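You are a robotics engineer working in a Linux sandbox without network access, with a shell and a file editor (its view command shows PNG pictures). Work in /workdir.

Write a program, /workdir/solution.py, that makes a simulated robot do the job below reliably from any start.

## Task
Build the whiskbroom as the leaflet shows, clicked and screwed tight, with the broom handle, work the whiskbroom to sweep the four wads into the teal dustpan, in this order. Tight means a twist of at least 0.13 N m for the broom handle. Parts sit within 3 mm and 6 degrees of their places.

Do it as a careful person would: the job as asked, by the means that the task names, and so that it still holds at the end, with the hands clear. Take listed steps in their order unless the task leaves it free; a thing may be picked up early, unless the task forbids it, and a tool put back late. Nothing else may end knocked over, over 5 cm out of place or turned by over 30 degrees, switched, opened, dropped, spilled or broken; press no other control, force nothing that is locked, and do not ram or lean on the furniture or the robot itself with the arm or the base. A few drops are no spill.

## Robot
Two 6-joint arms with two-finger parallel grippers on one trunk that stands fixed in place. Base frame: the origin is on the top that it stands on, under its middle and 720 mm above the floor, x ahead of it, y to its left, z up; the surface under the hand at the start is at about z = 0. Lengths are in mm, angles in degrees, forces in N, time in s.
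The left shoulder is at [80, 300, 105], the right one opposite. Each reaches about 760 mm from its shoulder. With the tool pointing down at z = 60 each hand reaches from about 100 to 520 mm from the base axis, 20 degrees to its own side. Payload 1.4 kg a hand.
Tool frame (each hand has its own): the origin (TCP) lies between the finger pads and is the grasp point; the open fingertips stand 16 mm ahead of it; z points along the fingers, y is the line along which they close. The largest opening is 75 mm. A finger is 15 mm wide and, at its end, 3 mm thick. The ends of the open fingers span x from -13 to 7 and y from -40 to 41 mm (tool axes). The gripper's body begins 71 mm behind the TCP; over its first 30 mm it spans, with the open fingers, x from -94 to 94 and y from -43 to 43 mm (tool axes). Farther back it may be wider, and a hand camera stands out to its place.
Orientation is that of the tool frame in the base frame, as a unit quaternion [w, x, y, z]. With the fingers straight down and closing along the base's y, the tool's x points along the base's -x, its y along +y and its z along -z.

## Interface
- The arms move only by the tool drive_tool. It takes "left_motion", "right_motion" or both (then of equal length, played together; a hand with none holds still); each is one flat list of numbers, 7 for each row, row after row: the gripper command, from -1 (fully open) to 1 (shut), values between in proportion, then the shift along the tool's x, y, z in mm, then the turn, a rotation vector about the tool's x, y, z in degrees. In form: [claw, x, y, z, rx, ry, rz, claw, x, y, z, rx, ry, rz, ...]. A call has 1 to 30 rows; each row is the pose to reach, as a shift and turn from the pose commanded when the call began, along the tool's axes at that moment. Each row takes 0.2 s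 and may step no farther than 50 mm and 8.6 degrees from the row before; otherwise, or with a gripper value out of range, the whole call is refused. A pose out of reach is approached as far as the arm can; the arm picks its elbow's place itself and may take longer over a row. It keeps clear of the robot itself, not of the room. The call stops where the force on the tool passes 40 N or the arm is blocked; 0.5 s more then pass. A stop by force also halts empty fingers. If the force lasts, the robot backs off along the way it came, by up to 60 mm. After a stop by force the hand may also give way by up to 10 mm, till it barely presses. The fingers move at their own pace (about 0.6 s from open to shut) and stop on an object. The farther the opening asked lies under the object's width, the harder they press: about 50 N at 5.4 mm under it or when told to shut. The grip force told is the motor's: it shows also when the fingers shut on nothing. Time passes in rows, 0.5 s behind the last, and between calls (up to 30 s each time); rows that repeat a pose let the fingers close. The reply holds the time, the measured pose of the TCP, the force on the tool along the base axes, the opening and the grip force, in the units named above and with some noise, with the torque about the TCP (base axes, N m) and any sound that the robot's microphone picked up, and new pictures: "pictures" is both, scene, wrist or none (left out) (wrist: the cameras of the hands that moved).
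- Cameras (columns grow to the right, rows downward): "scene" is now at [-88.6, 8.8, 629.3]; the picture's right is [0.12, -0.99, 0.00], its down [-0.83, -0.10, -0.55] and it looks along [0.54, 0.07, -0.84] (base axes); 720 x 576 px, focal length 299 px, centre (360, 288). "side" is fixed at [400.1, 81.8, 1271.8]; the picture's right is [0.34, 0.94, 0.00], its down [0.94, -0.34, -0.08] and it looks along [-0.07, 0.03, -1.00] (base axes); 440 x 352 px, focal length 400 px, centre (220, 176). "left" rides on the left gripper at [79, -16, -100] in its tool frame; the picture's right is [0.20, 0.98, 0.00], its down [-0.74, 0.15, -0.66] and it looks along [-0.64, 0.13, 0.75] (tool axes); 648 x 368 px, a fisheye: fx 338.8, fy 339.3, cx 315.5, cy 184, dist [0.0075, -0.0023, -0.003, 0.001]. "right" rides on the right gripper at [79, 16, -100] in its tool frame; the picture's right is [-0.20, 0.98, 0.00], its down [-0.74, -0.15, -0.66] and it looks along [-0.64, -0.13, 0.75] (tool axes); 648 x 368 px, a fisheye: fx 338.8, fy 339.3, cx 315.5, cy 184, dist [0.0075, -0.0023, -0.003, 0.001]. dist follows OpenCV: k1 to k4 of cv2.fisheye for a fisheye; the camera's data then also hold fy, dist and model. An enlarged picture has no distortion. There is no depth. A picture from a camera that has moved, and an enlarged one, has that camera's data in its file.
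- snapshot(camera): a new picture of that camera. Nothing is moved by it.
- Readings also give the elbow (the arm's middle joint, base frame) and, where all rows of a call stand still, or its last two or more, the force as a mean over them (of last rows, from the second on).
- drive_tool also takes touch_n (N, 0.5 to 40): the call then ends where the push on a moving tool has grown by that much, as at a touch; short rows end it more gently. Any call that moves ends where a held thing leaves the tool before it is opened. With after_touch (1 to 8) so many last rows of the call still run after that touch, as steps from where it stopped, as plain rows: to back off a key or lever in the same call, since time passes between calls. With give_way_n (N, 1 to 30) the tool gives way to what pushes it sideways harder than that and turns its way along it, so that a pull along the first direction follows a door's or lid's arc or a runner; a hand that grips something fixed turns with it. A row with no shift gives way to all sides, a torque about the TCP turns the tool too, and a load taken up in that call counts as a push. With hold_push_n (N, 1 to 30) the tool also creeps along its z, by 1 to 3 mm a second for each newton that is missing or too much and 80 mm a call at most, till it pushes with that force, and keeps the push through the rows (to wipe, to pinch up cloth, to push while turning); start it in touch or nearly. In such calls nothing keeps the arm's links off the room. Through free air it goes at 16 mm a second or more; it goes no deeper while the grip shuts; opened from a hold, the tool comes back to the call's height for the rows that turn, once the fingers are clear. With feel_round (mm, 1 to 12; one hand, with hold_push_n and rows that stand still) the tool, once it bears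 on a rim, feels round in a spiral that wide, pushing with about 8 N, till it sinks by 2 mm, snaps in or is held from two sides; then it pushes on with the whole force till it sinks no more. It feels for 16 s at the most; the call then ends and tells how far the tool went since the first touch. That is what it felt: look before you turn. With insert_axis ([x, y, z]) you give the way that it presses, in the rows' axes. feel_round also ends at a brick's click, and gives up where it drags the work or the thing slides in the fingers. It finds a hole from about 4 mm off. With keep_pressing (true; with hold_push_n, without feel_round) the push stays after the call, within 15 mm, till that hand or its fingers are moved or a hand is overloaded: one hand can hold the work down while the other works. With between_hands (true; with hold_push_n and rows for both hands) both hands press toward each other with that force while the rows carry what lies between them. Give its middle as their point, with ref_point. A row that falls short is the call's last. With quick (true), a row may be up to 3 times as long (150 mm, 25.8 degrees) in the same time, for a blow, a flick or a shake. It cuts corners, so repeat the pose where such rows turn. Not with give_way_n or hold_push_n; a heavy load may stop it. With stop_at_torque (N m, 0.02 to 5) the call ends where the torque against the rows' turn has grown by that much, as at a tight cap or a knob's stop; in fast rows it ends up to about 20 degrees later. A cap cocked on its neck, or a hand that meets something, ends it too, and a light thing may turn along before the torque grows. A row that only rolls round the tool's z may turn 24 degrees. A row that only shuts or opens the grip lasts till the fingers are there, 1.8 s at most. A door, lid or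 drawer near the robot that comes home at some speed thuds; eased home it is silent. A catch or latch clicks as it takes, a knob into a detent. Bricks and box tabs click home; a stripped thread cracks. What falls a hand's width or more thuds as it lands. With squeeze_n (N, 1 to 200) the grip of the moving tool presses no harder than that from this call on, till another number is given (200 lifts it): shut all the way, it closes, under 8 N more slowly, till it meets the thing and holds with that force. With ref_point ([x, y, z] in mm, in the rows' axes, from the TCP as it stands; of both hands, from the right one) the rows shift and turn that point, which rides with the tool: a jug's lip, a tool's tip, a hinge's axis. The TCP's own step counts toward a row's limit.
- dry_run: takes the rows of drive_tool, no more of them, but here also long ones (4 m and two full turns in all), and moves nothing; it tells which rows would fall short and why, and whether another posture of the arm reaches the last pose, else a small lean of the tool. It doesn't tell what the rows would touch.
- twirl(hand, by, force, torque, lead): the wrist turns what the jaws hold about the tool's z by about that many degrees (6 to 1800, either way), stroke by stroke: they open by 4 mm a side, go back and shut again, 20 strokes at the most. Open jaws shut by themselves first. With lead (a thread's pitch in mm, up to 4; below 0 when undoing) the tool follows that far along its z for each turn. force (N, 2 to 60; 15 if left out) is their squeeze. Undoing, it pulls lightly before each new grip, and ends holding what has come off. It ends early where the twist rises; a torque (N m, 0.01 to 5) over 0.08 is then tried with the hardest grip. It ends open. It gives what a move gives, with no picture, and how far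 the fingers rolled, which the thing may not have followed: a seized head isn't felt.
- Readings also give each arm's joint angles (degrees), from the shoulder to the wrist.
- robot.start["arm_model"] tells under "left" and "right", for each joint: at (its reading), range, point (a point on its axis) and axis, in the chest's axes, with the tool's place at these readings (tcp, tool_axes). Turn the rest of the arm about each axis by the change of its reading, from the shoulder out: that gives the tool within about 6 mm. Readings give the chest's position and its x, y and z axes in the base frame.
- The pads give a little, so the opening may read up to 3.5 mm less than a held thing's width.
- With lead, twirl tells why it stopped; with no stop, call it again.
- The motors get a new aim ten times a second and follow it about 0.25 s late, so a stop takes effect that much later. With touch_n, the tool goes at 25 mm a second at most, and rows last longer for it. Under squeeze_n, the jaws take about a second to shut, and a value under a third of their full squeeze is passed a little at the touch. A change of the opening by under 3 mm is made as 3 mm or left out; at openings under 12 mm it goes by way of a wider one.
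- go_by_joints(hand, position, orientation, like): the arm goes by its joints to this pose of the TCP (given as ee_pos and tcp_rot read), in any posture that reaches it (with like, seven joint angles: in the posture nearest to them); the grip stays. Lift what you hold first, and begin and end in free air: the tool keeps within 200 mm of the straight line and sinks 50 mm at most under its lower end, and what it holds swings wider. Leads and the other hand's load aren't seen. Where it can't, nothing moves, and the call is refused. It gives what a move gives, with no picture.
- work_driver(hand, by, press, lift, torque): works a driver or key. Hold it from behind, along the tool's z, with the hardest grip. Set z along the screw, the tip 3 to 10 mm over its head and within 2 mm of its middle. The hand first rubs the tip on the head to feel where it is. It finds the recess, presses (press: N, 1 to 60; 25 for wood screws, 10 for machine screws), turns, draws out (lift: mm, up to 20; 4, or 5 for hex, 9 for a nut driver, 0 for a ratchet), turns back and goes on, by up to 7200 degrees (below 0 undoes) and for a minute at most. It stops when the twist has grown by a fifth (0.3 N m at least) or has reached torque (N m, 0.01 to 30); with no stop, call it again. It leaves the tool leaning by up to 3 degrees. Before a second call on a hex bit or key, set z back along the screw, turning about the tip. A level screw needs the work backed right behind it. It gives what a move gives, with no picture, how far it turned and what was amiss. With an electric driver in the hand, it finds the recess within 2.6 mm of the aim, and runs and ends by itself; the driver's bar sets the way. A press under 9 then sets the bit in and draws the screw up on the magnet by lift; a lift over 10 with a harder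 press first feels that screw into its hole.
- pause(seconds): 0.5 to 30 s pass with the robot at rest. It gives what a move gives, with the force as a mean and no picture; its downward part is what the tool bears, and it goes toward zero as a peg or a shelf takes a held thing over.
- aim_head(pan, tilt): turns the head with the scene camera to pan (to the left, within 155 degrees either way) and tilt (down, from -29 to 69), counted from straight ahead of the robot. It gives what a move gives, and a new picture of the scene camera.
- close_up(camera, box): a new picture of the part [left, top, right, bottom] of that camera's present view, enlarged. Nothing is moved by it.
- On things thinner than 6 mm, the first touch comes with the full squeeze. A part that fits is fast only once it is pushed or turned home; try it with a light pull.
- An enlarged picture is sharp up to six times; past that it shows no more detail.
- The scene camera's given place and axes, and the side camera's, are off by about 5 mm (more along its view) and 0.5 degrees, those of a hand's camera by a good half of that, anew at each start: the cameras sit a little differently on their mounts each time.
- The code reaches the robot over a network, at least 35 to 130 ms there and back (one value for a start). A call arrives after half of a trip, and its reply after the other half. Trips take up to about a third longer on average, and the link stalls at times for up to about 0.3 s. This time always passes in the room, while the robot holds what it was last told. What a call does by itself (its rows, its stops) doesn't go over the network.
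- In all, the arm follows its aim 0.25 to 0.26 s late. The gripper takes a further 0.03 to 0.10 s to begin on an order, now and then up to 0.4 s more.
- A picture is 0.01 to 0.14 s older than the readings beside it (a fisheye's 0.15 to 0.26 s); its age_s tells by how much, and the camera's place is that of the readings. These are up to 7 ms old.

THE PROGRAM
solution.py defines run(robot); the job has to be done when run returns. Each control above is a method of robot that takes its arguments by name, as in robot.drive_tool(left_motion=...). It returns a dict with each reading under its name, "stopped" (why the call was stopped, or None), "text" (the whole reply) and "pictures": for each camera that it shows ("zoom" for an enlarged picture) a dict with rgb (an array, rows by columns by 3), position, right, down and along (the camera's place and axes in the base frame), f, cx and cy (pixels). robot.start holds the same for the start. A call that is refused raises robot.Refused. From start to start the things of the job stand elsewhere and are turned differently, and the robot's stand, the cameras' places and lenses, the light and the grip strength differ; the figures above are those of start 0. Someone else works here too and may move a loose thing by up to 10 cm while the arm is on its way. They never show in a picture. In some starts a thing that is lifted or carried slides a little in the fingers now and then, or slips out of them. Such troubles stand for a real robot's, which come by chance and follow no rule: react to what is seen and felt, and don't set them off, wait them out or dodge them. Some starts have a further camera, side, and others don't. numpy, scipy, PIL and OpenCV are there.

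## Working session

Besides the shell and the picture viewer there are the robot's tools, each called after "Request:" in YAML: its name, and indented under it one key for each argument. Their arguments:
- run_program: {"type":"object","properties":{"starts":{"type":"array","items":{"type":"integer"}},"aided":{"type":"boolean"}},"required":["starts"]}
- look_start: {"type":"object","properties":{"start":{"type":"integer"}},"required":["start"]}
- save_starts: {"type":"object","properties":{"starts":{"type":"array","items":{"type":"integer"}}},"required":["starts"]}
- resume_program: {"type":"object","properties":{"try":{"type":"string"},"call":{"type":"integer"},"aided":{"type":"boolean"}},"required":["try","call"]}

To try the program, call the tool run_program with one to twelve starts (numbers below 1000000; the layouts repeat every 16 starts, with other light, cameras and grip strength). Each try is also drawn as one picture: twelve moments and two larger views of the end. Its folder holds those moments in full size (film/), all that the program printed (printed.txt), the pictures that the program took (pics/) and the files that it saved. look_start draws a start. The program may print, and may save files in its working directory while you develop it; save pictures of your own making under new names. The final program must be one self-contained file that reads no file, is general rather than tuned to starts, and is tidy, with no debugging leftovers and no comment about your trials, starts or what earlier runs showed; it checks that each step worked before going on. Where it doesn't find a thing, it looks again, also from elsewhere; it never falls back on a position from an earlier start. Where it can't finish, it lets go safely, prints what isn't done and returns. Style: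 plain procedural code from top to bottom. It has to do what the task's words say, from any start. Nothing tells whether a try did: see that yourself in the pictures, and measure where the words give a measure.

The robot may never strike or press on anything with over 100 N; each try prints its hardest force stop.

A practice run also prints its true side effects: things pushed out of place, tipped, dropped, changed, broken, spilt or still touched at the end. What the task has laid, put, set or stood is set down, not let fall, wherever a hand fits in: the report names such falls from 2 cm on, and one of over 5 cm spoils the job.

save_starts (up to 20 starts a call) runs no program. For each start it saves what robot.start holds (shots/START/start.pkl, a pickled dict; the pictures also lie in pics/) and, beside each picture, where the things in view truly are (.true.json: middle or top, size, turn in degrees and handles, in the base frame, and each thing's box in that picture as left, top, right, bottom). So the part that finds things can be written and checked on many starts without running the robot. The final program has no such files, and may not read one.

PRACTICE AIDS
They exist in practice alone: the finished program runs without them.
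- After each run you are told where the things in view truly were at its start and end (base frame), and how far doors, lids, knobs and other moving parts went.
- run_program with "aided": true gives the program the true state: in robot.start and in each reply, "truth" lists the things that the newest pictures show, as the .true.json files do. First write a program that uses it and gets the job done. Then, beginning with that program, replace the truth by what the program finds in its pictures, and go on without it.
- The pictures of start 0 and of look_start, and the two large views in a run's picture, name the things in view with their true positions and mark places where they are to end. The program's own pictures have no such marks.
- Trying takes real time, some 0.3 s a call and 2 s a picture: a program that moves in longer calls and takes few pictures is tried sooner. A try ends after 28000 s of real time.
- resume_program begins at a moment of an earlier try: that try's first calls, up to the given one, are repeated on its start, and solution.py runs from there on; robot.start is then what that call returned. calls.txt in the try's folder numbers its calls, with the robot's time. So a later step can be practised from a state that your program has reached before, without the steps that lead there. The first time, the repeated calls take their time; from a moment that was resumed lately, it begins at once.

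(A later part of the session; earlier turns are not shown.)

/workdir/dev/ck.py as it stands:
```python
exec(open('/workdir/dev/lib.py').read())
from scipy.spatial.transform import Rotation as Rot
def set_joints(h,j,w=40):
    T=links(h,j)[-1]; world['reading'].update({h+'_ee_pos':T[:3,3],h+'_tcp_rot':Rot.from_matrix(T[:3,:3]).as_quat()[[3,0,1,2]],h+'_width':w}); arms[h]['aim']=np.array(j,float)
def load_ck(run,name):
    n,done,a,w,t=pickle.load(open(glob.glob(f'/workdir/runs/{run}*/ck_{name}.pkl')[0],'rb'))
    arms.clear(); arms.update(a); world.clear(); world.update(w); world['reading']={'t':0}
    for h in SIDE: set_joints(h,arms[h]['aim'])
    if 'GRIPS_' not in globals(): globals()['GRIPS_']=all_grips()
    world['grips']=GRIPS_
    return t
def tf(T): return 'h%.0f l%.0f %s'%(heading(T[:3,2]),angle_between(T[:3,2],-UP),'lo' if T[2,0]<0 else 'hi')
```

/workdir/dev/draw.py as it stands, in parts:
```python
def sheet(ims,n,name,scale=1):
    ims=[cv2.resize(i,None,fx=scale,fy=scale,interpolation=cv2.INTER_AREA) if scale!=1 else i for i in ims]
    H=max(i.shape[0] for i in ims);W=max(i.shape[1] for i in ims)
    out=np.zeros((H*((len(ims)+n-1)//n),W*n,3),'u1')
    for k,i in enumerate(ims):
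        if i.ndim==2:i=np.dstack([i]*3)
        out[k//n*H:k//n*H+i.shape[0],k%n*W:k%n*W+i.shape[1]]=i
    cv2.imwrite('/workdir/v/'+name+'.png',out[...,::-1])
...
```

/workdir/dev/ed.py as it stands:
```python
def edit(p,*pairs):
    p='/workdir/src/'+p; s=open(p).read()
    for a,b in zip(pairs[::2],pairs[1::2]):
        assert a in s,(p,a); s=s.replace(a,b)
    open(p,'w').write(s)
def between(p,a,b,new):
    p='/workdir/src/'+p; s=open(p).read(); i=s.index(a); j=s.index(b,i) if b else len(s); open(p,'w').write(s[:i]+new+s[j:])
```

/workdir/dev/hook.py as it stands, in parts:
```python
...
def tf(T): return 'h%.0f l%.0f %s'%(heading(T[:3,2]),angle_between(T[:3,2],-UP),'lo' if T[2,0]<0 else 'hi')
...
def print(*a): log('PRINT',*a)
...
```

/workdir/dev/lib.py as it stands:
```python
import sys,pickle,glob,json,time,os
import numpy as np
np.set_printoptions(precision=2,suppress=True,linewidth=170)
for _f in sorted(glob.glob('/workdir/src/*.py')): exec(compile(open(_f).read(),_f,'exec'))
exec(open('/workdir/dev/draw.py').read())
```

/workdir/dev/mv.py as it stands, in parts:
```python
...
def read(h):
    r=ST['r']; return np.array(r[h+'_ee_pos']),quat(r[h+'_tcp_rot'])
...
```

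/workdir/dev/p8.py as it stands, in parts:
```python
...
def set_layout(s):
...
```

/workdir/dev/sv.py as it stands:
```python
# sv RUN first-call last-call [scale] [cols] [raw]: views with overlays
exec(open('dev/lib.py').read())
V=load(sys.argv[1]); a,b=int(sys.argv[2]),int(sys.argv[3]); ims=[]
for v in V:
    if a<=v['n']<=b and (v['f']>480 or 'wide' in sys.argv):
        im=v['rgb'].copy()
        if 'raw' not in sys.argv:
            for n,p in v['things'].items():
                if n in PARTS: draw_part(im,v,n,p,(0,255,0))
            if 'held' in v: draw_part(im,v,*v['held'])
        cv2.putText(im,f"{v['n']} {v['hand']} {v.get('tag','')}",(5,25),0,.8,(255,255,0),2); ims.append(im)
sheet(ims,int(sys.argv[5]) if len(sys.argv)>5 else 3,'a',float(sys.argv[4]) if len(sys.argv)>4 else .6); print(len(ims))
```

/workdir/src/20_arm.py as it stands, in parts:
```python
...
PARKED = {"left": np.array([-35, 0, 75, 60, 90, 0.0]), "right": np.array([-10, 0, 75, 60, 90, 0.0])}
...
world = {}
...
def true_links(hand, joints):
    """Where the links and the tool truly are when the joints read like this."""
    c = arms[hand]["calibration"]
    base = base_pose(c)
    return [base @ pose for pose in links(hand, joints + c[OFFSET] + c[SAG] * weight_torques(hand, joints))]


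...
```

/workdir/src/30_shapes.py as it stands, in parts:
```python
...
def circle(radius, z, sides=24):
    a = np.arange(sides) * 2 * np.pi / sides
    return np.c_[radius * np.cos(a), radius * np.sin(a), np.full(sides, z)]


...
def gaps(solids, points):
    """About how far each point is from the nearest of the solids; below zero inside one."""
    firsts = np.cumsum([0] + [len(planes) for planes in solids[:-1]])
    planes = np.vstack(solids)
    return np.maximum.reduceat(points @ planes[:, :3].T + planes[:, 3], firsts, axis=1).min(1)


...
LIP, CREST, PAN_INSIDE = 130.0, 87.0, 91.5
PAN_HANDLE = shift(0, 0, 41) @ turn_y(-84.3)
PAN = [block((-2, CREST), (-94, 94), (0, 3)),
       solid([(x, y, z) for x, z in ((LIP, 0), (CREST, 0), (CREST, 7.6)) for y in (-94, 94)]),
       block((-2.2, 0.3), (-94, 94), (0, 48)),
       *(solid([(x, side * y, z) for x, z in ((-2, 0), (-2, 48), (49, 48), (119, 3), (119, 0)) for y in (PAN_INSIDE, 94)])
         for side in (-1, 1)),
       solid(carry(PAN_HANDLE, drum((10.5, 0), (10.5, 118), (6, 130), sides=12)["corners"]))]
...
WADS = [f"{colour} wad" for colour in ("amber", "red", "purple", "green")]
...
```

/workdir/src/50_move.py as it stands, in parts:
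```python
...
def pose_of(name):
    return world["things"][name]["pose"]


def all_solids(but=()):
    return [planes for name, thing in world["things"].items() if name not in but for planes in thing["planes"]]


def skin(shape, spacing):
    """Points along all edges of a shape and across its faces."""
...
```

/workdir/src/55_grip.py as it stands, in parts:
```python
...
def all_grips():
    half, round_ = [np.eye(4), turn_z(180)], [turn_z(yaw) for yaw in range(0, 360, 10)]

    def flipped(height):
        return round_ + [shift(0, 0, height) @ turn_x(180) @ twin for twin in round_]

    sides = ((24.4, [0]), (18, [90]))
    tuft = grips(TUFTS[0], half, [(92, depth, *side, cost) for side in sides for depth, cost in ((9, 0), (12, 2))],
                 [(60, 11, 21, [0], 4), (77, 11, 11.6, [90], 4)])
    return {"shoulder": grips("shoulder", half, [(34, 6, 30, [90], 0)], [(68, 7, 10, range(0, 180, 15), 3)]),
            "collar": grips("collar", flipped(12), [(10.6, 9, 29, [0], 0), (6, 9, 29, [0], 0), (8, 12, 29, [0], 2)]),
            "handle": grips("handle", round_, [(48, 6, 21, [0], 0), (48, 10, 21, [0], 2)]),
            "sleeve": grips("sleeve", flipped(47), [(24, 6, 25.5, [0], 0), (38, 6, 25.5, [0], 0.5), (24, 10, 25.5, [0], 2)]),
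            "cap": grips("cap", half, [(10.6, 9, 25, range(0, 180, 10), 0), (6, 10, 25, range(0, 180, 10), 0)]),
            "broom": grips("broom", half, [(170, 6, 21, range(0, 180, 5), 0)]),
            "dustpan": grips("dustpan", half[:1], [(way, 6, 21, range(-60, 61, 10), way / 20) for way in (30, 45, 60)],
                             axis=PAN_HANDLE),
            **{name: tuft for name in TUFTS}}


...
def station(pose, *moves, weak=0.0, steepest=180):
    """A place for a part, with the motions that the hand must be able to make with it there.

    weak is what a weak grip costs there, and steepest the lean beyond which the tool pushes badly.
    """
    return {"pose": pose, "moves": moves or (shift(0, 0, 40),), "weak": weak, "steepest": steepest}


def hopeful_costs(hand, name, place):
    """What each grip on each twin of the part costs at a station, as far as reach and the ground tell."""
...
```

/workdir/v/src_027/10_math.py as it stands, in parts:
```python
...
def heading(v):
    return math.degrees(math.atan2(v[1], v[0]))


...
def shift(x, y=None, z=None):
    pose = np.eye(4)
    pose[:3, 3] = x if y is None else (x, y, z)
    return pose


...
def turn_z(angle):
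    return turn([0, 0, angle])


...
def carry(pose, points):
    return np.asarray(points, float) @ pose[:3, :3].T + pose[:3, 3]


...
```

Request:
resume_program:
  try: "027_start100"
  call: 524
  aided: true

```text
start 100: the program ran to its end; ended at 1322 s after 180 calls; force stops 0; side effects: none; picture: runs/030_start100/film.png
truly, at the start (base frame, mm): bristle bar middle [448.0, 29.0, 95.0], turned -83.0 degrees; broom collar middle [506.0, -135.0, 12.0], turned -100.0 degrees; grip sleeve middle [300.0, -188.0, 33.0], turned 61.0 degrees; bristle tuft middle [374.0, 297.0, 58.0], turned -83.0 degrees; bristle tuft middle [382.0, 238.0, 58.0], turned -83.0 degrees; bristle tuft middle [389.0, 178.0, 58.0], turned -83.0 degrees; bristle tuft middle [265.0, 283.0, 58.0], turned -83.0 degrees; bristle tuft middle [272.0, 224.0, 58.0], turned -83.0 degrees; bristle tuft middle [280.0, 164.0, 58.0], turned -83.0 degrees; broom shoulder middle [460.0, -184.0, 47.0], turned -83.0 degrees; broom handle middle [378.0, -171.0, 67.0], turned -83.0 degrees; hanging cap middle [394.0, -270.0, 22.0], turned -22.0 degrees; teal dustpan middle [580.0, 451.0, 32.0], turned -176.0 degrees; orange tissue wad middle [389.0, 466.0, 13.0], turned 171.0 degrees; red tissue wad middle [294.0, 438.0, 13.0], turned -17.0 degrees; green tissue wad middle [287.0, 506.0, 13.0], turned 2.0 degrees
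truly, at the end (base frame, mm): bristle bar middle [402.0, 27.0, 95.0], turned -101.0 degrees; broom collar middle [401.0, 20.0, 160.0], turned -102.0 degrees; grip sleeve middle [400.0, 11.0, 249.0], turned 55.0 degrees; bristle tuft middle [400.0, 17.0, 63.0], turned -101.0 degrees; bristle tuft middle [395.0, -7.0, 61.0], turned -101.0 degrees; bristle tuft middle [390.0, -32.0, 58.0], turned -101.0 degrees; bristle tuft middle [414.0, 92.0, 72.0], turned -101.0 degrees; bristle tuft middle [410.0, 67.0, 68.0], turned -101.0 degrees; bristle tuft middle [405.0, 42.0, 66.0], turned -101.0 degrees; broom shoulder middle [401.0, 22.0, 139.0], turned -101.0 degrees; broom handle middle [400.0, 14.0, 224.0], turned 103.0 degrees; hanging cap middle [399.0, 7.0, 287.0], turned 50.0 degrees; teal dustpan middle [580.0, 451.0, 32.0], turned -176.0 degrees; purple tissue wad middle [528.0, 491.0, 19.0], turned 92.0 degrees; orange tissue wad middle [537.0, 462.0, 17.0], turned 159.0 degrees; green tissue wad middle [550.0, 508.0, 18.0], turned 63.0 degrees
```

```bash
cd /workdir; cat v/o1.txt; ./lg 030 150 210
```

```text
027_start100 ['tuft 1 h0 l48 lo w24.4 True 0.0s', 'tuft 4 h0 l48 lo w24.4 True 0.1s', 'tuft 2 h0 l45 lo w24.4 True 0.1s', 'tuft 5 h0 l51 lo w24.4 True 0.0s', 'tuft 6 h0 l57 lo w24.4 True 0.1s', 'tuft 3 h0 l42 lo w24.4 True 0.1s']
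027_start106 ['tuft 1 h0 l39 lo w24.4 True 0.0s', 'tuft 4 h0 l39 lo w24.4 True 0.1s', 'tuft 2 h0 l30 lo w24.4 True 0.1s', 'tuft 5 h0 l42 lo w24.4 True 0.1s', 'tuft 6 h0 l45 lo w24.4 True 0.1s', 'tuft 3 h0 l27 lo w24.4 True 0.3s']
027_start99 ['tuft 1 h0 l39 lo w24.4 True 0.0s', 'tuft 4 h0 l39 lo w24.4 True 0.1s', 'tuft 2 h0 l36 lo w24.4 True 0.1s', 'tuft 5 h0 l42 lo w24.4 True 0.1s', 'tuft 6 h0 l45 lo w24.4 True 0.1s', 'tuft 3 h0 l30 lo w24.4 True 0.1s']
027_start105 ['tuft 1 h0 l39 lo w24.4 True 0.0s', 'tuft 4 h0 l42 lo w24.4 True 0.1s', 'tuft 2 h0 l36 lo w24.4 True 0.1s', 'tuft 5 h0 l42 lo w24.4 True 0.1s', 'tuft 6 h0 l45 lo w24.4 True 0.1s', 'tuft 3 h0 l27 lo w24.4 True 0.2s']
0 [ 75.91 577.     0.  ] -91.0 False
no place was found for the dustpan
   3.4539644718170166 False  [0 in, 0.4s] [1 in, 0.8s] [4 in, 0.7s] DONE
3 [116.08 512.1    0.  ] 98.0 False
no place was found for the dustpan
   2.469935178756714 False  [0 in, 0.4s] [0 in, 0.3s] [0 in, 0.9s] [0 in, 0.8s] NONE [202.+108.j 216.+134.j 198.+101.j 218.+135.j]
13 [ 62. 517.   0.] -85.0 False
no place was found for the dustpan
   3.510349750518799 False  [0 in, 0.2s] [0 in, 0.3s] [0 in, 1.1s] NONE [147.-31.j 141.-39.j 146.-32.j 136.-47.j]
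lay [[   0.03   -0.5     0.87 -248.51]
 [   0.02    0.87    0.5  -111.31]
 [  -1.      0.      0.03   21.77]
 [   0.      0.      0.      1.  ]] h-140 l25 hi
lay [[   0.03   -0.5     0.87 -248.51]
 [   0.02    0.87    0.5  -111.31]
 [  -1.      0.      0.03   21.77]
 [   0.      0.      0.      1.  ]] h-140 l25 hi
lay [[   0.03   -0.5     0.87 -248.51]
 [   0.02    0.87    0.5  -111.31]
 [  -1.      0.      0.03   21.77]
 [   0.      0.      0.      1.  ]] h-140 l25 hi
[536 t=961] best_pose dustpan (([184.3, 401.8, 0. ]), 'tilt', 0, 'yaw', 177, (0.75))
[536 t=961] survey_wads left (True, [([1., 3.]), ([-3., 1.]), ([-3., 2.]), ([0., 2.]), ([-2., 1.])], (([192.-26.j, 285. -6.j, 180.-96.j, 291.-74.j]), ([1. , 1.18, 1.76, 1.69]), ([184., 402.]), 177))
[536 t=961] plan_move left broom ('h-5 l63 lo', np.int64(21), ([10., 480., 70.]), True)
[543 t=978] settle 2 [0.1 -0.8 0.2] [-0.1 -0. -0.1]
[544 t=978] take left broom [19.8, 38.6]
[546 t=984] CHECKPOINT broom
[546 t=984] plan_stroke [(([-150., 472., 4.]), -16), (([-24., 416., 4.]), -7), (([122., 405., 14.]), -3)]
[550 t=995] check_hold [0.6 -0.7 -0.9 -0.2 -0.3 -0.2] at [-157.8 475.2 43.4] share 0.67 [-1.0]
[559 t=1022] best_pose dustpan (([183.4, 401.6, 0.2]), 'tilt', 0, 'yaw', 177, (0.64))
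[559 t=1022] survey_wads right (True, [([-0., -2.]), ([-2., 1.]), ([-2., 3.]), ([-3., -4.]), ([-1., 1.])], (([44.-19.j, 44.+18.j, 179.-96.j, 46.-58.j]), ([0. , 0. , 1.76, 0. ]), ([183., 402.]), 177))
[559 t=1022] plan_stroke [(([-7., 563., 4.]), -27), (([34., 421., 7.]), -14), (([121., 404., 14.]), -3)]
[562 t=1032] check_hold [0. -0.8 -0.1 -0.3 -0.1 -0.2] at [-16. 568.9 44.5] share 0.67 [-1.0]
[569 t=1052] survey_wads right (True, [([0., -3.]), ([-2., 0.]), ([-3., -8.]), ([-27., -10.]), ([-1., 1.])], (([44.-19.j, 44.+18.j, 48.-53.j, 22.-65.j]), ([0., 0., 0., 0.]), ([184., 402.]), 177))
[570 t=1054] CHECKPOINT swept
[575 t=1069] check_hold [-1.5 0.1 0.1 0. 0.8 -0.1] at [-9.4 5.4 108.8] share 0.68 [-1.0]
[577 t=1072] settle 2 [0.6 -0. 0.3] [0.1 -0.1 0.1]
[578 t=1075] HEARD pop
[585 t=1087] check_hold [0.9 -1.9 0.6 -0.3 0.3 -0.1] at [49.3 -1.4 89. ] share 0.11 [0.0, 0.59]
[589 t=1097] settle 4 [25.2 -9.3 33.1] [-2.8 -7.5 1.2]
[591 t=1097] check_hold [2. -0.5 -2.6 -0.4 0.5 0.1] at [51.1 -15.7 72.2] share 0.07 [0.0, 0.51]
[595 t=1108] settle 4 [22.9 -0.1 33.7] [-1.1 -7.2 2. ]
[600 t=1117] check_hold [0.1 0.6 -0.4 0.7 0. -0.5] at [48.5 -3.4 67.8] share 0.12 [0.0, 0.52]
[604 t=1126] check_hold [-0.1 -0.4 0.2 -0.3 0.6 0.3] at [46.2 0.9 82.8] share 0.10 [0.0, 0.59]
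[608 t=1137] settle 4 [21. -0.1 31.9] [-1.2 -6.7 2.2]
[610 t=1137] check_hold [-0.1 -0.3 0.7 -0.3 0.8 0.6] at [45.6 -4.2 71.4] share 0.09 [0.0, 0.58]
[614 t=1148] settle 4 [20.5 -0.1 31.3] [-1.2 -7. 2. ]
[619 t=1157] check_hold [1.6 -0.7 -2.1 -0.2 0.3 0.3] at [46.6 -1.6 65.3] share 0.12 [0.0, 0.51]
[623 t=1165] check_hold [-0.2 0. -0.8 -0.3 1.1 0.1] at [40. 1.8 75.2] share 0.11 [0.0, 0.56]
[627 t=1176] settle 4 [16.2 4. 28.3] [-0.5 -5.7 2.5]
[629 t=1176] check_hold [-0.2 1.3 -0.2 0.2 0.5 0.1] at [40.2 2.5 65.1] share 0.09 [0.0, 0.53]
[633 t=1186] settle 4 [16.3 4.4 28.5] [-0.3 -5.7 2.3]
[638 t=1196] check_hold [-0.8 1. 0. 0.3 0.5 0.5] at [40.6 0.6 66.1] share 0.11 [0.27, 0.49]
[642 t=1204] check_hold [0.8 0.7 0.8 -0.3 0. -0.1] at [37.8 2.5 75.9] share 0.13 [0.0, 0.58]
[646 t=1215] settle 4 [16.1 3.2 29.1] [-0.6 -5.5 2.3]
[648 t=1215] check_hold [1. -0.6 0.5 0.5 -0.6 -0. ] at [39.8 -0.3 67.9] share 0.12 [0.34, 0.49]
[652 t=1225] settle 4 [17. 2.1 30.6] [-0.8 -5.9 2.1]
[656 t=1234] check_hold [-1. 1.2 0.4 0.8 0.1 0.1] at [41. -2.2 68.7] share 0.12 [0.28, 0.57]
[658 t=1241] PRINT the broom did not go into its jig
[661 t=1244] get_clear left None
[662 t=1245] get_clear right None
[663 t=1246] CHECKPOINT swept
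[667 t=1253] check_hold [1.8 2.2 0.3 0.3 -0.8 0.1] at [0. 6.4 113.4] share 0.11 [-1.0]
[669 t=1257] settle 2 [-0.2 -0.5 -0.5] [0.4 0.1 0. ]
[677 t=1269] check_hold [-3.6 1.4 0.6 0.3 1.5 -0. ] at [-0.4 10.8 28.7] share 0.12 [0.22, 0.47]
[680 t=1277] settle 3 [0.5 0.4 -0.1] [0. -0.1 -0.1]
[682 t=1277] check_hold [-0.7 -0.2 0.6 -0.2 0.8 0.6] at [13.4 -3.3 33.9] share 0.11 [0.2, 0.48]
[684 t=1283] settle 2 [-0.2 0.2 -0.2] [0.1 -0.1 0. ]
[689 t=1293] check_hold [0.3 -0.6 0.3 -0.2 -0.4 0.1] at [2.3 3.5 17.3] share 0.14 [0.0, 0.42]
[691 t=1297] stand_in_jig (([-45.7, 5.6, 97. ]), 'yaw', 0.0, 'tilt', 4, 'bar', [402.0, 29.0, 97.0], 4)
[701 t=1314] survey_wads left (True, [([-0., 5.]), ([-3., 3.]), ([-3., 4.]), ([-6., 5.]), ([-2., 4.])], (([43.-13.j, 43.+18.j, 47.-44.j, 21.-59.j]), ([0., 0., 0., 0.]), ([184., 399.]), 177))
[701 t=1314] ALL DONE
[702 t=1316] get_clear left None
[704 t=1322] get_clear right None
```

```bash
cd /workdir; python dev/sv.py 030 574 592 0.5 3 wide; cat runs/030_start100/calls.txt | sed -n '570,585p' | cut -c1-200
```

```text
7
570 1054.1 s pause
571 1059.8 s drive_tool
572 1066.5 s drive_tool
573 1067.6 s pause
574 1068.8 s pause
575 1068.9 s close_up
576 1070.6 s drive_tool
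577 1072.0 s drive_tool
578 1075.3 s drive_tool
579 1080.3 s drive_tool
580 1081.5 s pause
581 1081.6 s close_up
582 1081.8 s close_up
583 1086.6 s drive_tool
584 1086.7 s close_up
585 1086.9 s close_up
```

View /workdir/v/a.png

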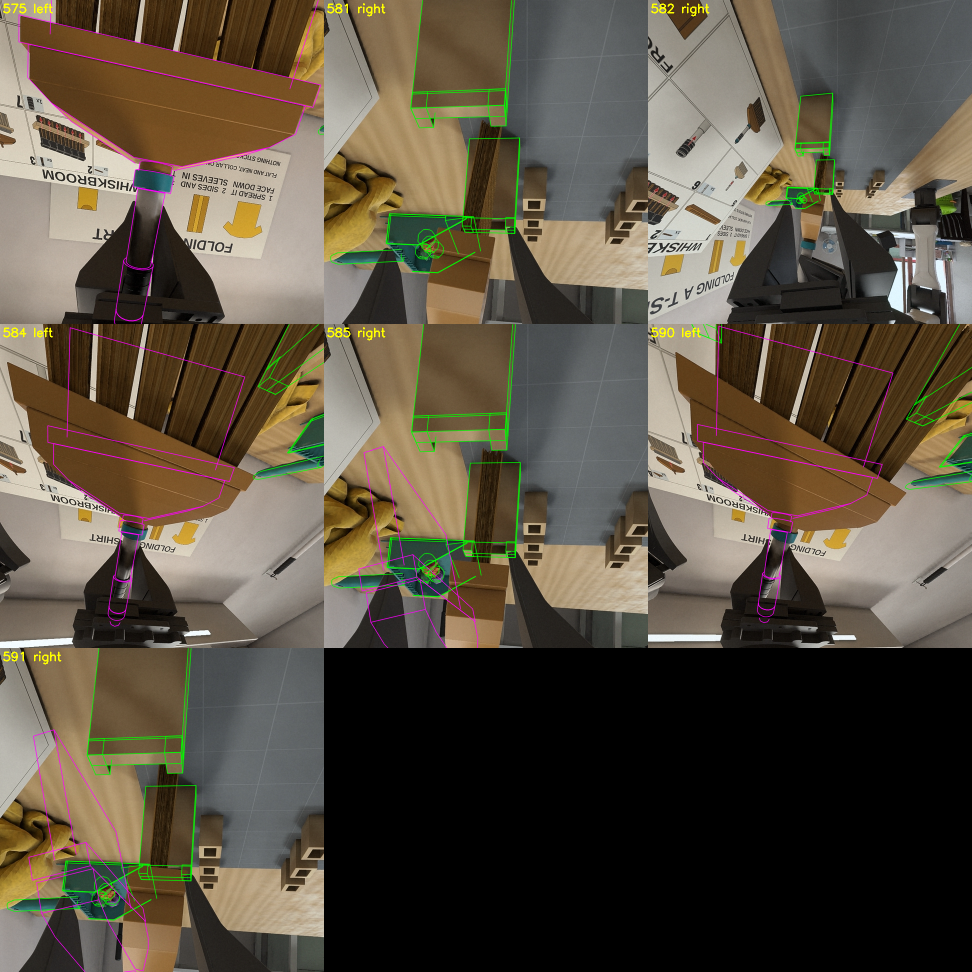

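View /workdir/runs/030_start100/film.png

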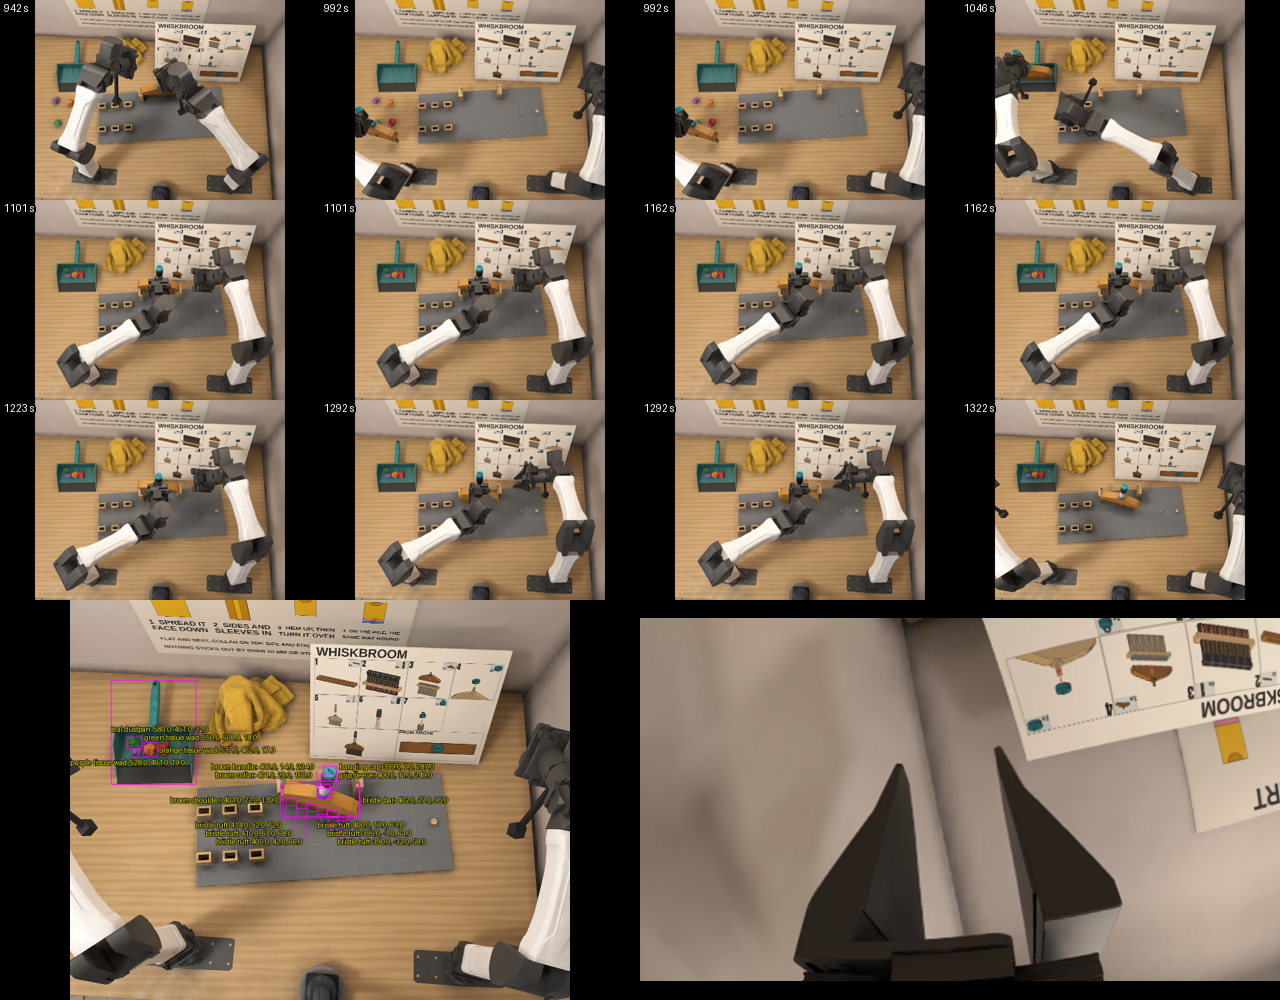

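```bash
cd /workdir; cp src/80_sweep.py v/80_sweep_jig.py; cat > dev/top.py <<'EOF'
def top(extra=(),s=0.55):
    im=np.full((int(1000*s),int(760*s),3),255,'u1')
    def px(p): p=np.asarray(p); return np.c_[(860-p[:,1])*s,(420-p[:,0])*s].astype(np.int32)
    for n,t in list(world['things'].items())+list(extra):
        if n=='table': continue
        for b in t['shape']:
            cv2.polylines(im,[cv2.convexHull(px(carry(t['pose'],b['corners'])))],True,(0,140,140) if n=='dustpan' else (255,0,0) if 'wad' in n else (0,0,255) if n=='x' else (120,120,120),1)
    cv2.circle(im,tuple(px([true_links('left',PARKED['left'])[0][:3,3]])[0].tolist()),5,(0,0,0),-1)
    return im
EOF
cat > /tmp/t.py <<'EOF'
exec(open('dev/p8.py').read().split("if __name__")[0]); exec(open('dev/top.py').read())
ims=[]
for s in (0,3,13,4):
    set_layout(s); ims.append(top())
for s in range(16):
    set_layout(s); print(s,pose_of('dustpan')[:2,3].round(),round(heading(pose_of('dustpan')[:3,0])),[pose_of(n)[:2,3].round() for n in WADS])
sheet(ims,4,'a')
EOF
python /tmp/t.py
```

```text
0 [ 76. 577.] -91 [array([-105.,  394.]), array([-182.,  418.]), array([-89., 489.]), array([-171.,  476.])]
1 [130. 460.] 179 [array([-45., 411.]), array([-122.,  403.]), array([-67., 501.]), array([-145.,  491.])]
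2 [101. 440.] 176 [array([-92., 384.]), array([-186.,  419.]), array([-99., 475.]), array([-179.,  489.])]
3 [116. 512.] 98 [array([-75., 412.]), array([-151.,  396.]), array([-49., 500.]), array([-145.,  471.])]
4 [182. 403.] 177 [array([ -5., 441.]), array([-103.,  425.]), array([  7., 509.]), array([-102.,  493.])]
5 [103. 440.] 173 [array([-102.,  399.]), array([-172.,  392.]), array([-101.,  490.]), array([-161.,  458.])]
6 [137. 483.] -166 [array([-57., 408.]), array([-148.,  385.]), array([-56., 490.]), array([-143.,  489.])]
7 [103. 454.] 165 [array([-89., 400.]), array([-164.,  403.]), array([-88., 469.]), array([-173.,  484.])]
8 [106. 473.] 163 [array([-91., 407.]), array([-159.,  420.]), array([-89., 469.]), array([-181.,  482.])]
9 [103. 439.] 178 [array([-99., 403.]), array([-182.,  388.]), array([-104.,  478.]), array([-189.,  478.])]
10 [118. 452.] 165 [array([-75., 368.]), array([-166.,  389.]), array([-78., 443.]), array([-163.,  445.])]
11 [106. 440.] -174 [array([-93., 410.]), array([-180.,  413.]), array([-99., 478.]), array([-186.,  480.])]
12 [131. 500.] -172 [array([-97., 406.]), array([-181.,  395.]), array([-107.,  481.]), array([-192.,  475.])]
13 [ 62. 517.] -85 [array([-89., 401.]), array([-169.,  399.]), array([-102.,  487.]), array([-179.,  476.])]
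14 [151. 420.] 178 [array([-46., 383.]), array([-142.,  370.]), array([-43., 447.]), array([-131.,  464.])]
15 [109. 436.] 173 [array([-89., 407.]), array([-174.,  402.]), array([-94., 482.]), array([-179.,  482.])]
```

View /workdir/v/a.png

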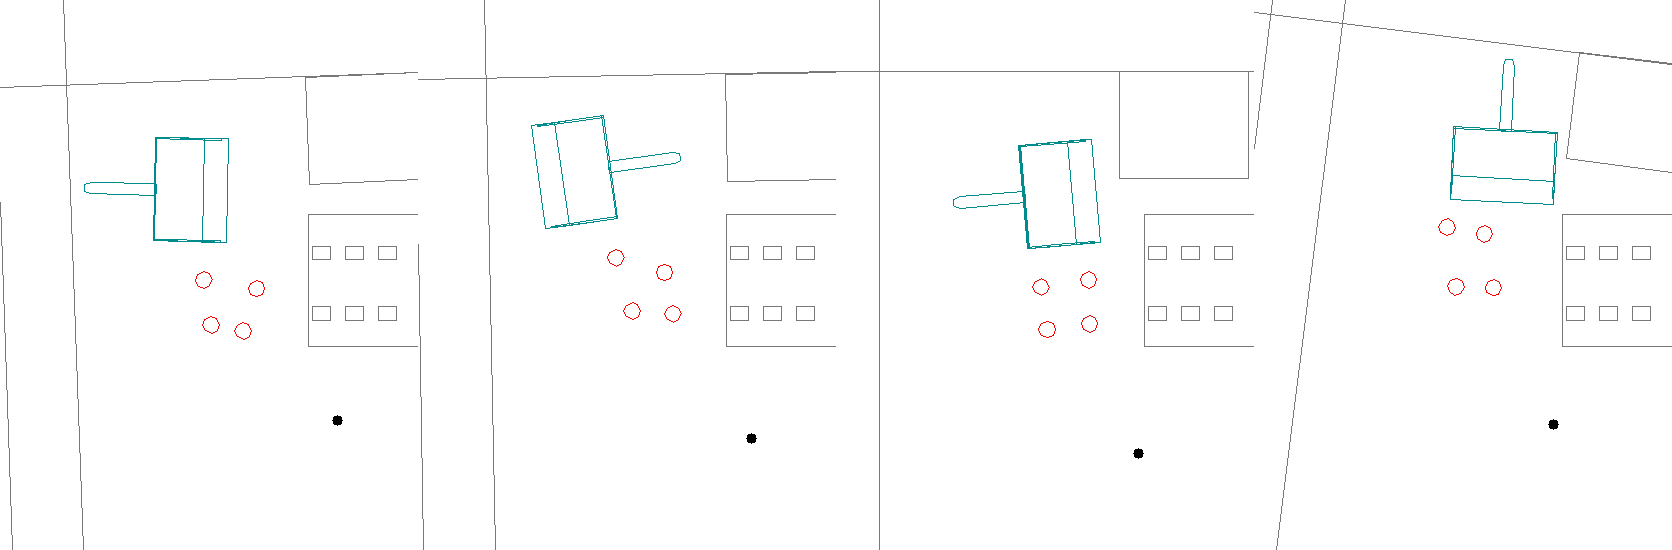

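```bash
cd /workdir; cat > /tmp/t.py <<'EOF'
exec(open('dev/p8.py').read().split("if __name__")[0]); exec(open('dev/top.py').read())
load_ck('027_start100','cap')
W=world['grips']['dustpan']; print(len(W['tools']),{tf(t).split()[1]+tf(t).split()[2] for t in W['tools']})
for s in (0,3,13):
    set_layout(s); here=hopeful_costs('left','dustpan',station(pose_of('dustpan')))[0]; print(s,np.isfinite(here).sum())
    wads=np.array([pose_of(n)[:3,3] for n in WADS]); others=all_solids(['dustpan','table']); points=skin(PAN,15)
    for toward in range(-45,121,15):
        along = carry(turn_z(-toward), wads); o=''
        for gap, aside in ((40, 0), (55, 0), (55, 30), (55, -30), (55, 60), (90, 0), (90, 50), (90, 100)):
            pose = turn_z(toward) @ shift(along[:, 0].max() + gap + LIP, along[:, 1].mean() + aside, 0) @ turn_z(180)
            c=hopeful_costs('left','dustpan',station(pose))[0]
            o+=' %4.0f/%3d/%3d'%(gaps(others, carry(pose, points)).min(),np.isfinite(c).sum(),np.isfinite(c+here).sum())
        print('  %4d'%toward,o)
EOF
python /tmp/t.py
```

```text
2171 {'l108lo', 'l93lo', 'l80lo', 'l123lo', 'l151lo', 'l48lo', 'l166hi', 'l18lo', 'l113lo', 'l50lo', 'l44lo', 'l135hi', 'l145hi', 'l139lo', 'l53lo', 'l38lo', 'l112lo', 'l72lo', 'l46lo', 'l64lo', 'l3lo', 'l137hi', 'l81lo', 'l121lo', 'l154lo', 'l140lo', 'l155hi', 'l139hi', 'l15lo', 'l11hi', 'l96lo', 'l42hi', 'l143lo', 'l30lo', 'l41hi', 'l128lo', 'l157lo', 'l157hi', 'l159hi', 'l144lo', 'l151hi', 'l3hi', 'l143hi', 'l54lo', 'l70lo', 'l138lo', 'l25lo', 'l27hi', 'l22hi', 'l45hi', 'l170lo', 'l16lo', 'l129hi', 'l117lo', 'l73lo', 'l131lo', 'l56lo', 'l148lo', 'l22lo', 'l174lo', 'l42lo', 'l13hi', 'l38hi', 'l31hi', 'l104lo', 'l168lo', 'l35lo', 'l21lo', 'l136hi', 'l35hi', 'l36lo', 'l23hi', 'l132hi', 'l102lo', 'l132lo',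 'l168hi', 'l114lo', 'l65lo', 'l39lo', 'l26hi', 'l27lo', 'l169lo', 'l156hi', 'l109lo', 'l125lo', 'l75lo', 'l101lo', 'l44hi', 'l28hi', 'l133lo', 'l61lo', 'l40hi', 'l20hi', 'l18hi', 'l124lo', 'l79lo', 'l66lo', 'l153hi', 'l136lo', 'l129lo', 'l158lo', 'l45lo', 'l21hi', 'l6hi', 'l74lo', 'l122lo', 'l146lo', 'l43lo', 'l141lo', 'l25hi', 'l116lo', 'l138hi', 'l128hi', 'l60lo', 'l159lo', 'l153lo', 'l150hi', 'l142hi', 'l57lo', 'l29hi', 'l154hi', 'l6lo', 'l111lo', 'l107lo', 'l55lo', 'l141hi', 'l160lo', 'l119hi', 'l50hi', 'l40lo', 'l76lo', 'l51lo', 'l147lo', 'l10lo', 'l26lo', 'l147hi', 'l164hi', 'l100lo', 'l126hi', 'l59lo', 'l170hi', 'l47lo', 'l99lo', 'l9hi', 'l167lo', 'l32lo', 'l127lo', 'l71lo', 'l24hi', 'l41lo', 'l174hi', 'l37lo', 'l171lo', 'l12lo', 'l67lo', 'l33hi', 'l58lo', 'l33lo', 'l103lo', 'l144hi', 'l171hi', 'l145lo', 'l134hi', 'l31lo', 'l177lo', 'l148hi', 'l20lo', 'l140hi', 'l160hi', 'l68lo', 'l52lo', 'l32hi', 'l98lo', 'l120lo', 'l130lo', 'l10hi', 'l156lo', 'l165hi', 'l137lo', 'l165lo', 'l162lo', 'l126lo', 'l29lo', 'l69lo', 'l130hi', 'l14lo', 'l0lo', 'l134lo', 'l149lo', 'l49lo', 'l95lo', 'l23lo', 'l180hi', 'l34lo', 'l9lo', 'l110lo', 'l36hi', 'l30hi', 'l105lo', 'l150lo', 'l12hi', 'l78lo', 'l142lo', 'l62lo', 'l119lo', 'l118lo', 'l158hi', 'l15hi', 'l127hi', 'l115lo', 'l77lo', 'l106lo', 'l177hi', 'l63lo', 'l155lo', 'l146hi', 'l152lo', 'l149hi', 'l24lo', 'l162hi', 'l135lo', 'l120hi'}
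0 0
   -45   -29/  0/  0  -34/  0/  0  -44/  0/  0  -20/  0/  0  -50/  1/  0  -44/  0/  0  -54/  0/  0  -57/  0/  0
   -30   -37/  0/  0  -45/  0/  0  -20/  0/  0  -49/  0/  0    6/  0/  0  -57/  0/  0  -21/  0/  0   14/  0/  0
   -15     2/  0/  0    4/  0/  0   26/  0/  0   -3/  0/  0   40/  0/  0  -11/  0/  0   19/  0/  0    4/  0/  0
     0    33/  0/  0   47/  0/  0   48/  0/  0   21/  0/  0   47/  0/  0   14/  0/  0   12/  0/  0   10/  0/  0
    15    34/  0/  0   47/  0/  0   49/  0/  0   40/  0/  0   47/  0/  0   13/  0/  0   24/  0/  0   28/  0/  0
    30    33/  0/  0   48/  0/  0   48/  0/  0   47/  0/  0   27/  0/  0   44/  0/  0   19/  0/  0   -6/  0/  0
    45    31/  0/  0   27/  0/  0   17/  0/  0   39/  0/  0   -4/  0/  0   15/  0/  0   -6/  0/  0   -6/  0/  0
    60    21/  0/  0   19/  0/  0    3/  0/  0   21/  0/  0   -6/  0/  0   -6/  0/  0   -6/  0/  0   -6/  0/  0
    75    18/  0/  0   18/  0/  0   12/  0/  0   18/  0/  0    3/  0/  0   -6/  0/  0   -6/  0/  0   -6/  0/  0
    90    18/  0/  0   18/  0/  0   18/  0/  0   18/  0/  0   18/  0/  0   10/  0/  0    8/  0/  0    7/  0/  0
   105    20/  0/  0   18/  0/  0   19/  0/  0   18/  0/  0   20/  0/  0    4/  0/  0   15/  0/  0   18/  0/  0
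   120    21/  0/  0   20/  0/  0   21/  0/  0   17/  0/  0   23/  0/  0    0/  0/  0   20/  0/  0   23/  0/  0
3 407
   -45   -38/  0/  0  -42/  0/  0  -49/  0/  0  -32/  0/  0  -54/  0/  0  -50/  0/  0  -57/  0/  0  -56/  0/  0
   -30   -31/  0/  0  -38/  0/  0  -13/  0/  0  -54/  0/  0   11/  0/  0  -55/  0/  0  -15/  0/  0   -3/  0/  0
   -15    12/  0/  0   -0/  0/  0   26/  0/  0   -3/  0/  0   28/  0/  0  -12/  0/  0   -3/  0/  0  -16/  0/  0
     0    31/  0/  0   16/  0/  0   16/  0/  0   17/  0/  0   15/  0/  0  -19/  0/  0  -20/  0/  0  -21/  0/  0
    15    29/  0/  0   14/  0/  0   21/  0/  0    7/  0/  0   29/  0/  0  -20/  0/  0   -8/  0/  0    4/  0/  0
    30    33/  0/  0   42/  0/  0   48/  0/  0   28/  0/  0   22/  0/  0   12/  0/  0   14/  0/  0   -6/  0/  0
    45    27/  0/  0   25/  0/  0   10/  0/  0   32/  0/  0   -6/  0/  0    8/  0/  0   -6/  0/  0   -6/  0/  0
    60    20/  0/  0   10/  0/  0   -5/  0/  0   20/  0/  0   -6/  0/  0   -6/  0/  0   -6/  0/  0   -6/  0/  0
    75    18/  0/  0   13/  0/  0    5/  0/  0   18/  0/  0   -3/  0/  0   -6/  0/  0   -6/  0/  0   -6/  0/  0
    90    18/  0/  0   18/  0/  0   18/  0/  0   18/  0/  0   18/  0/  0    5/  0/  0    4/  0/  0    3/  0/  0
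   105    20/  0/  0   19/  0/  0   20/  0/  0   18/  0/  0   20/  0/  0    8/  0/  0   18/  0/  0   18/  0/  0
   120    23/  3/  0   21/  0/  0   23/  0/  0   20/  0/  0   24/  0/  0    7/  0/  0   20/  0/  0   23/  0/  0
13 110
   -45   -27/  0/  0  -32/  0/  0  -42/  0/  0  -18/  0/  0  -48/  0/  0  -43/  0/  0  -54/  0/  0  -57/  0/  0
   -30   -50/  0/  0  -53/  0/  0  -56/  0/  0  -49/  0/  0  -44/  0/  0  -57/  0/  0  -56/  0/  0  -25/  0/  0
   -15    -3/  0/  0   -7/  0/  0    6/  0/  0  -36/  0/  0    5/  0/  0  -23/  0/  0  -18/  0/  0    7/  0/  0
     0    12/  0/  0    2/  0/  0   32/  0/  0   -3/  0/  0   39/  0/  0    2/  0/  0   29/  0/  0   29/  0/  0
    15    33/  0/  0   48/  0/  0   48/  0/  0   24/  0/  0   47/  0/  0   44/  0/  0   56/  0/  0   69/  0/  0
    30    33/  0/  0   47/  0/  0   47/  0/  0   45/  0/  0   47/  0/  0   75/  0/  0   78/  0/  0   34/  0/  0
    45    31/  0/  0   45/  0/  0   46/  0/  0   46/  0/  0   33/  0/  0   48/  0/  0   25/  0/  0    5/  0/  0
    60    31/  0/  0   27/  0/  0   24/  0/  0   32/  0/  0   23/  0/  0   23/  0/  0   20/  0/  0    1/  0/  0
    75    24/  0/  0   23/  0/  0   23/  0/  0   23/  0/  0   21/  0/  0   20/  0/  0   18/  0/  0   18/  0/  0
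    90    24/  0/  0   23/  0/  0   23/  0/  0   23/  0/  0   23/  0/  0   20/  0/  0   20/  0/  0   20/  0/  0
   105    25/  0/  0   23/  0/  0   24/  0/  0   23/  0/  0   25/  0/  0   20/  0/  0   21/  0/  0   23/  0/  0
   120    32/ 20/  5   28/  9/  2   34/  3/  0   24/ 16/  5   48/  0/  0   23/  0/  0   26/  0/  0   38/  0/  0
```

```bash
cd /workdir; cat > /tmp/e.py <<'EOF'
exec(open('/workdir/dev/ed.py').read())
edit('55_grip.py','''[(way, 6, 21, range(-60, 61, 10), way / 20) for way in (30, 45, 60)],
                             axis=PAN_HANDLE),''','''[(way, 6, 21, range(0, 360, 10), way / 20) for way in (22, 40, 60)], axis=PAN_HANDLE),''')
EOF
python /tmp/e.py; sed -i "s/; print(len(W\['tools'\]).*/; print(len(W['tools']))/; s/range(-45,121,15)/range(-15,121,15)/" /tmp/t.py; python /tmp/t.py
```

```text
5152
0 374
   -15     2/443/ 88    4/420/ 82   26/412/ 68   -3/427/ 98   40/375/ 51  -11/351/ 68   19/308/ 41    4/258/ 22
     0    33/365/ 85   47/332/ 78   48/309/ 63   21/346/ 93   47/283/ 46   14/248/ 58   12/213/ 34   10/177/ 19
    15    34/267/ 81   47/229/ 69   49/218/ 58   40/237/ 83   47/206/ 46   13/147/ 44   24/128/ 29   28/103/ 14
    30    33/205/ 85   48/172/ 72   48/163/ 59   47/174/ 83   27/156/ 49   44/ 93/ 40   19/ 82/ 27   -6/ 69/ 16
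    45    31/192/104   27/158/ 89   17/154/ 78   39/154/ 96   -4/149/ 66   15/ 77/ 47   -6/ 73/ 37   -6/ 64/ 24
    60    21/222/145   19/184/126    3/188/117   21/180/134   -6/187/106   -6/104/ 80   -6/106/ 69   -6/104/ 54
    75    18/294/210   18/255/189   12/268/184   18/249/198    3/273/172   -6/177/144   -6/185/134   -6/195/121
    90    18/406/285   18/370/271   18/393/267   18/352/277   18/400/254   10/291/233    8/309/221    7/328/207
   105    20/512/328   18/486/326   19/497/315   18/466/336   20/504/302    4/412/309   15/447/297   18/466/274
   120    21/586/335   20/569/336   21/581/326   17/548/344   23/583/313    0/521/338   20/540/321   23/547/294
3 1050
   -15    12/319/179   -0/286/160   26/266/158   -3/308/158   28/240/151  -12/210/114   -3/176/106  -16/133/ 89
     0    31/197/ 85   16/164/ 69   16/147/ 69   17/174/ 65   15/128/ 65  -19/ 88/ 30  -20/ 66/ 27  -21/ 41/ 19
    15    29/106/ 23   14/ 76/ 13   21/ 70/ 15    7/ 83/ 11   29/ 61/ 16  -20/ 18/  0   -8/ 10/  0    4/  5/  0
    30    33/ 62/  0   42/ 36/  0   48/ 33/  0   28/ 36/  0   22/ 29/  0   12/  5/  0   14/  2/  0   -6/  1/  0
    45    27/ 65/  0   25/ 35/  0   10/ 37/  0   32/ 34/  0   -6/ 41/  0    8/  4/  0   -6/  5/  0   -6/  5/  0
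    60    20/114/  0   10/ 81/  0   -5/ 85/  0   20/ 74/  0   -6/ 95/  0   -6/ 17/  0   -6/ 25/  0   -6/ 27/  0
    75    18/214/  0   13/178/  0    5/194/  0   18/164/  0   -3/201/  0   -6/ 99/  0   -6/120/  0   -6/133/  0
    90    18/353/  0   18/320/  0   18/343/  0   18/297/  0   18/359/  0    5/244/  0    4/273/  0    3/296/  0
   105    20/514/  0   19/485/  0   20/511/  2   18/454/  0   20/523/ 11    8/410/  0   18/460/  0   18/486/ 20
   120    23/611/  1   21/590/  0   23/608/  4   20/570/  0   24/624/ 15    7/545/  0   20/575/  8   23/589/ 28
13 646
   -15    -3/288/ 68   -7/260/ 57    6/247/ 44  -36/265/ 71    5/226/ 30  -23/175/ 34  -18/157/ 20    7/123/  6
     0    12/250/ 74    2/213/ 63   32/205/ 52   -3/220/ 76   39/188/ 40    2/132/ 37   29/114/ 22   29/ 92/ 10
    15    33/217/ 88   48/181/ 73   48/170/ 60   24/183/ 85   47/167/ 51   44/101/ 42   56/ 92/ 30   69/ 80/ 17
    30    33/190/101   47/157/ 85   47/158/ 78   45/156/ 93   47/153/ 67   75/ 74/ 45   78/ 74/ 37   34/ 71/ 27
    45    31/212/136   45/175/115   46/183/110   46/169/120   33/186/103   48/ 95/ 70   25/101/ 65    5/102/ 55
    60    31/277/200   27/241/180   24/247/172   32/230/182   23/258/164   23/159/127   20/171/119    1/181/110
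    75    24/381/291   23/344/268   23/363/266   23/319/265   21/375/259   20/259/212   18/288/211   18/306/199
    90    24/499/385   23/470/366   23/489/363   23/448/371   23/499/351   20/398/323   20/434/319   20/457/302
   105    25/591/450   23/570/440   24/587/428   23/554/451   25/590/411   20/524/415   21/546/398   23/557/368
   120    32/700/486   28/669/472   34/676/461   24/666/494   48/678/446   23/618/463   26/638/440   38/651/411
```

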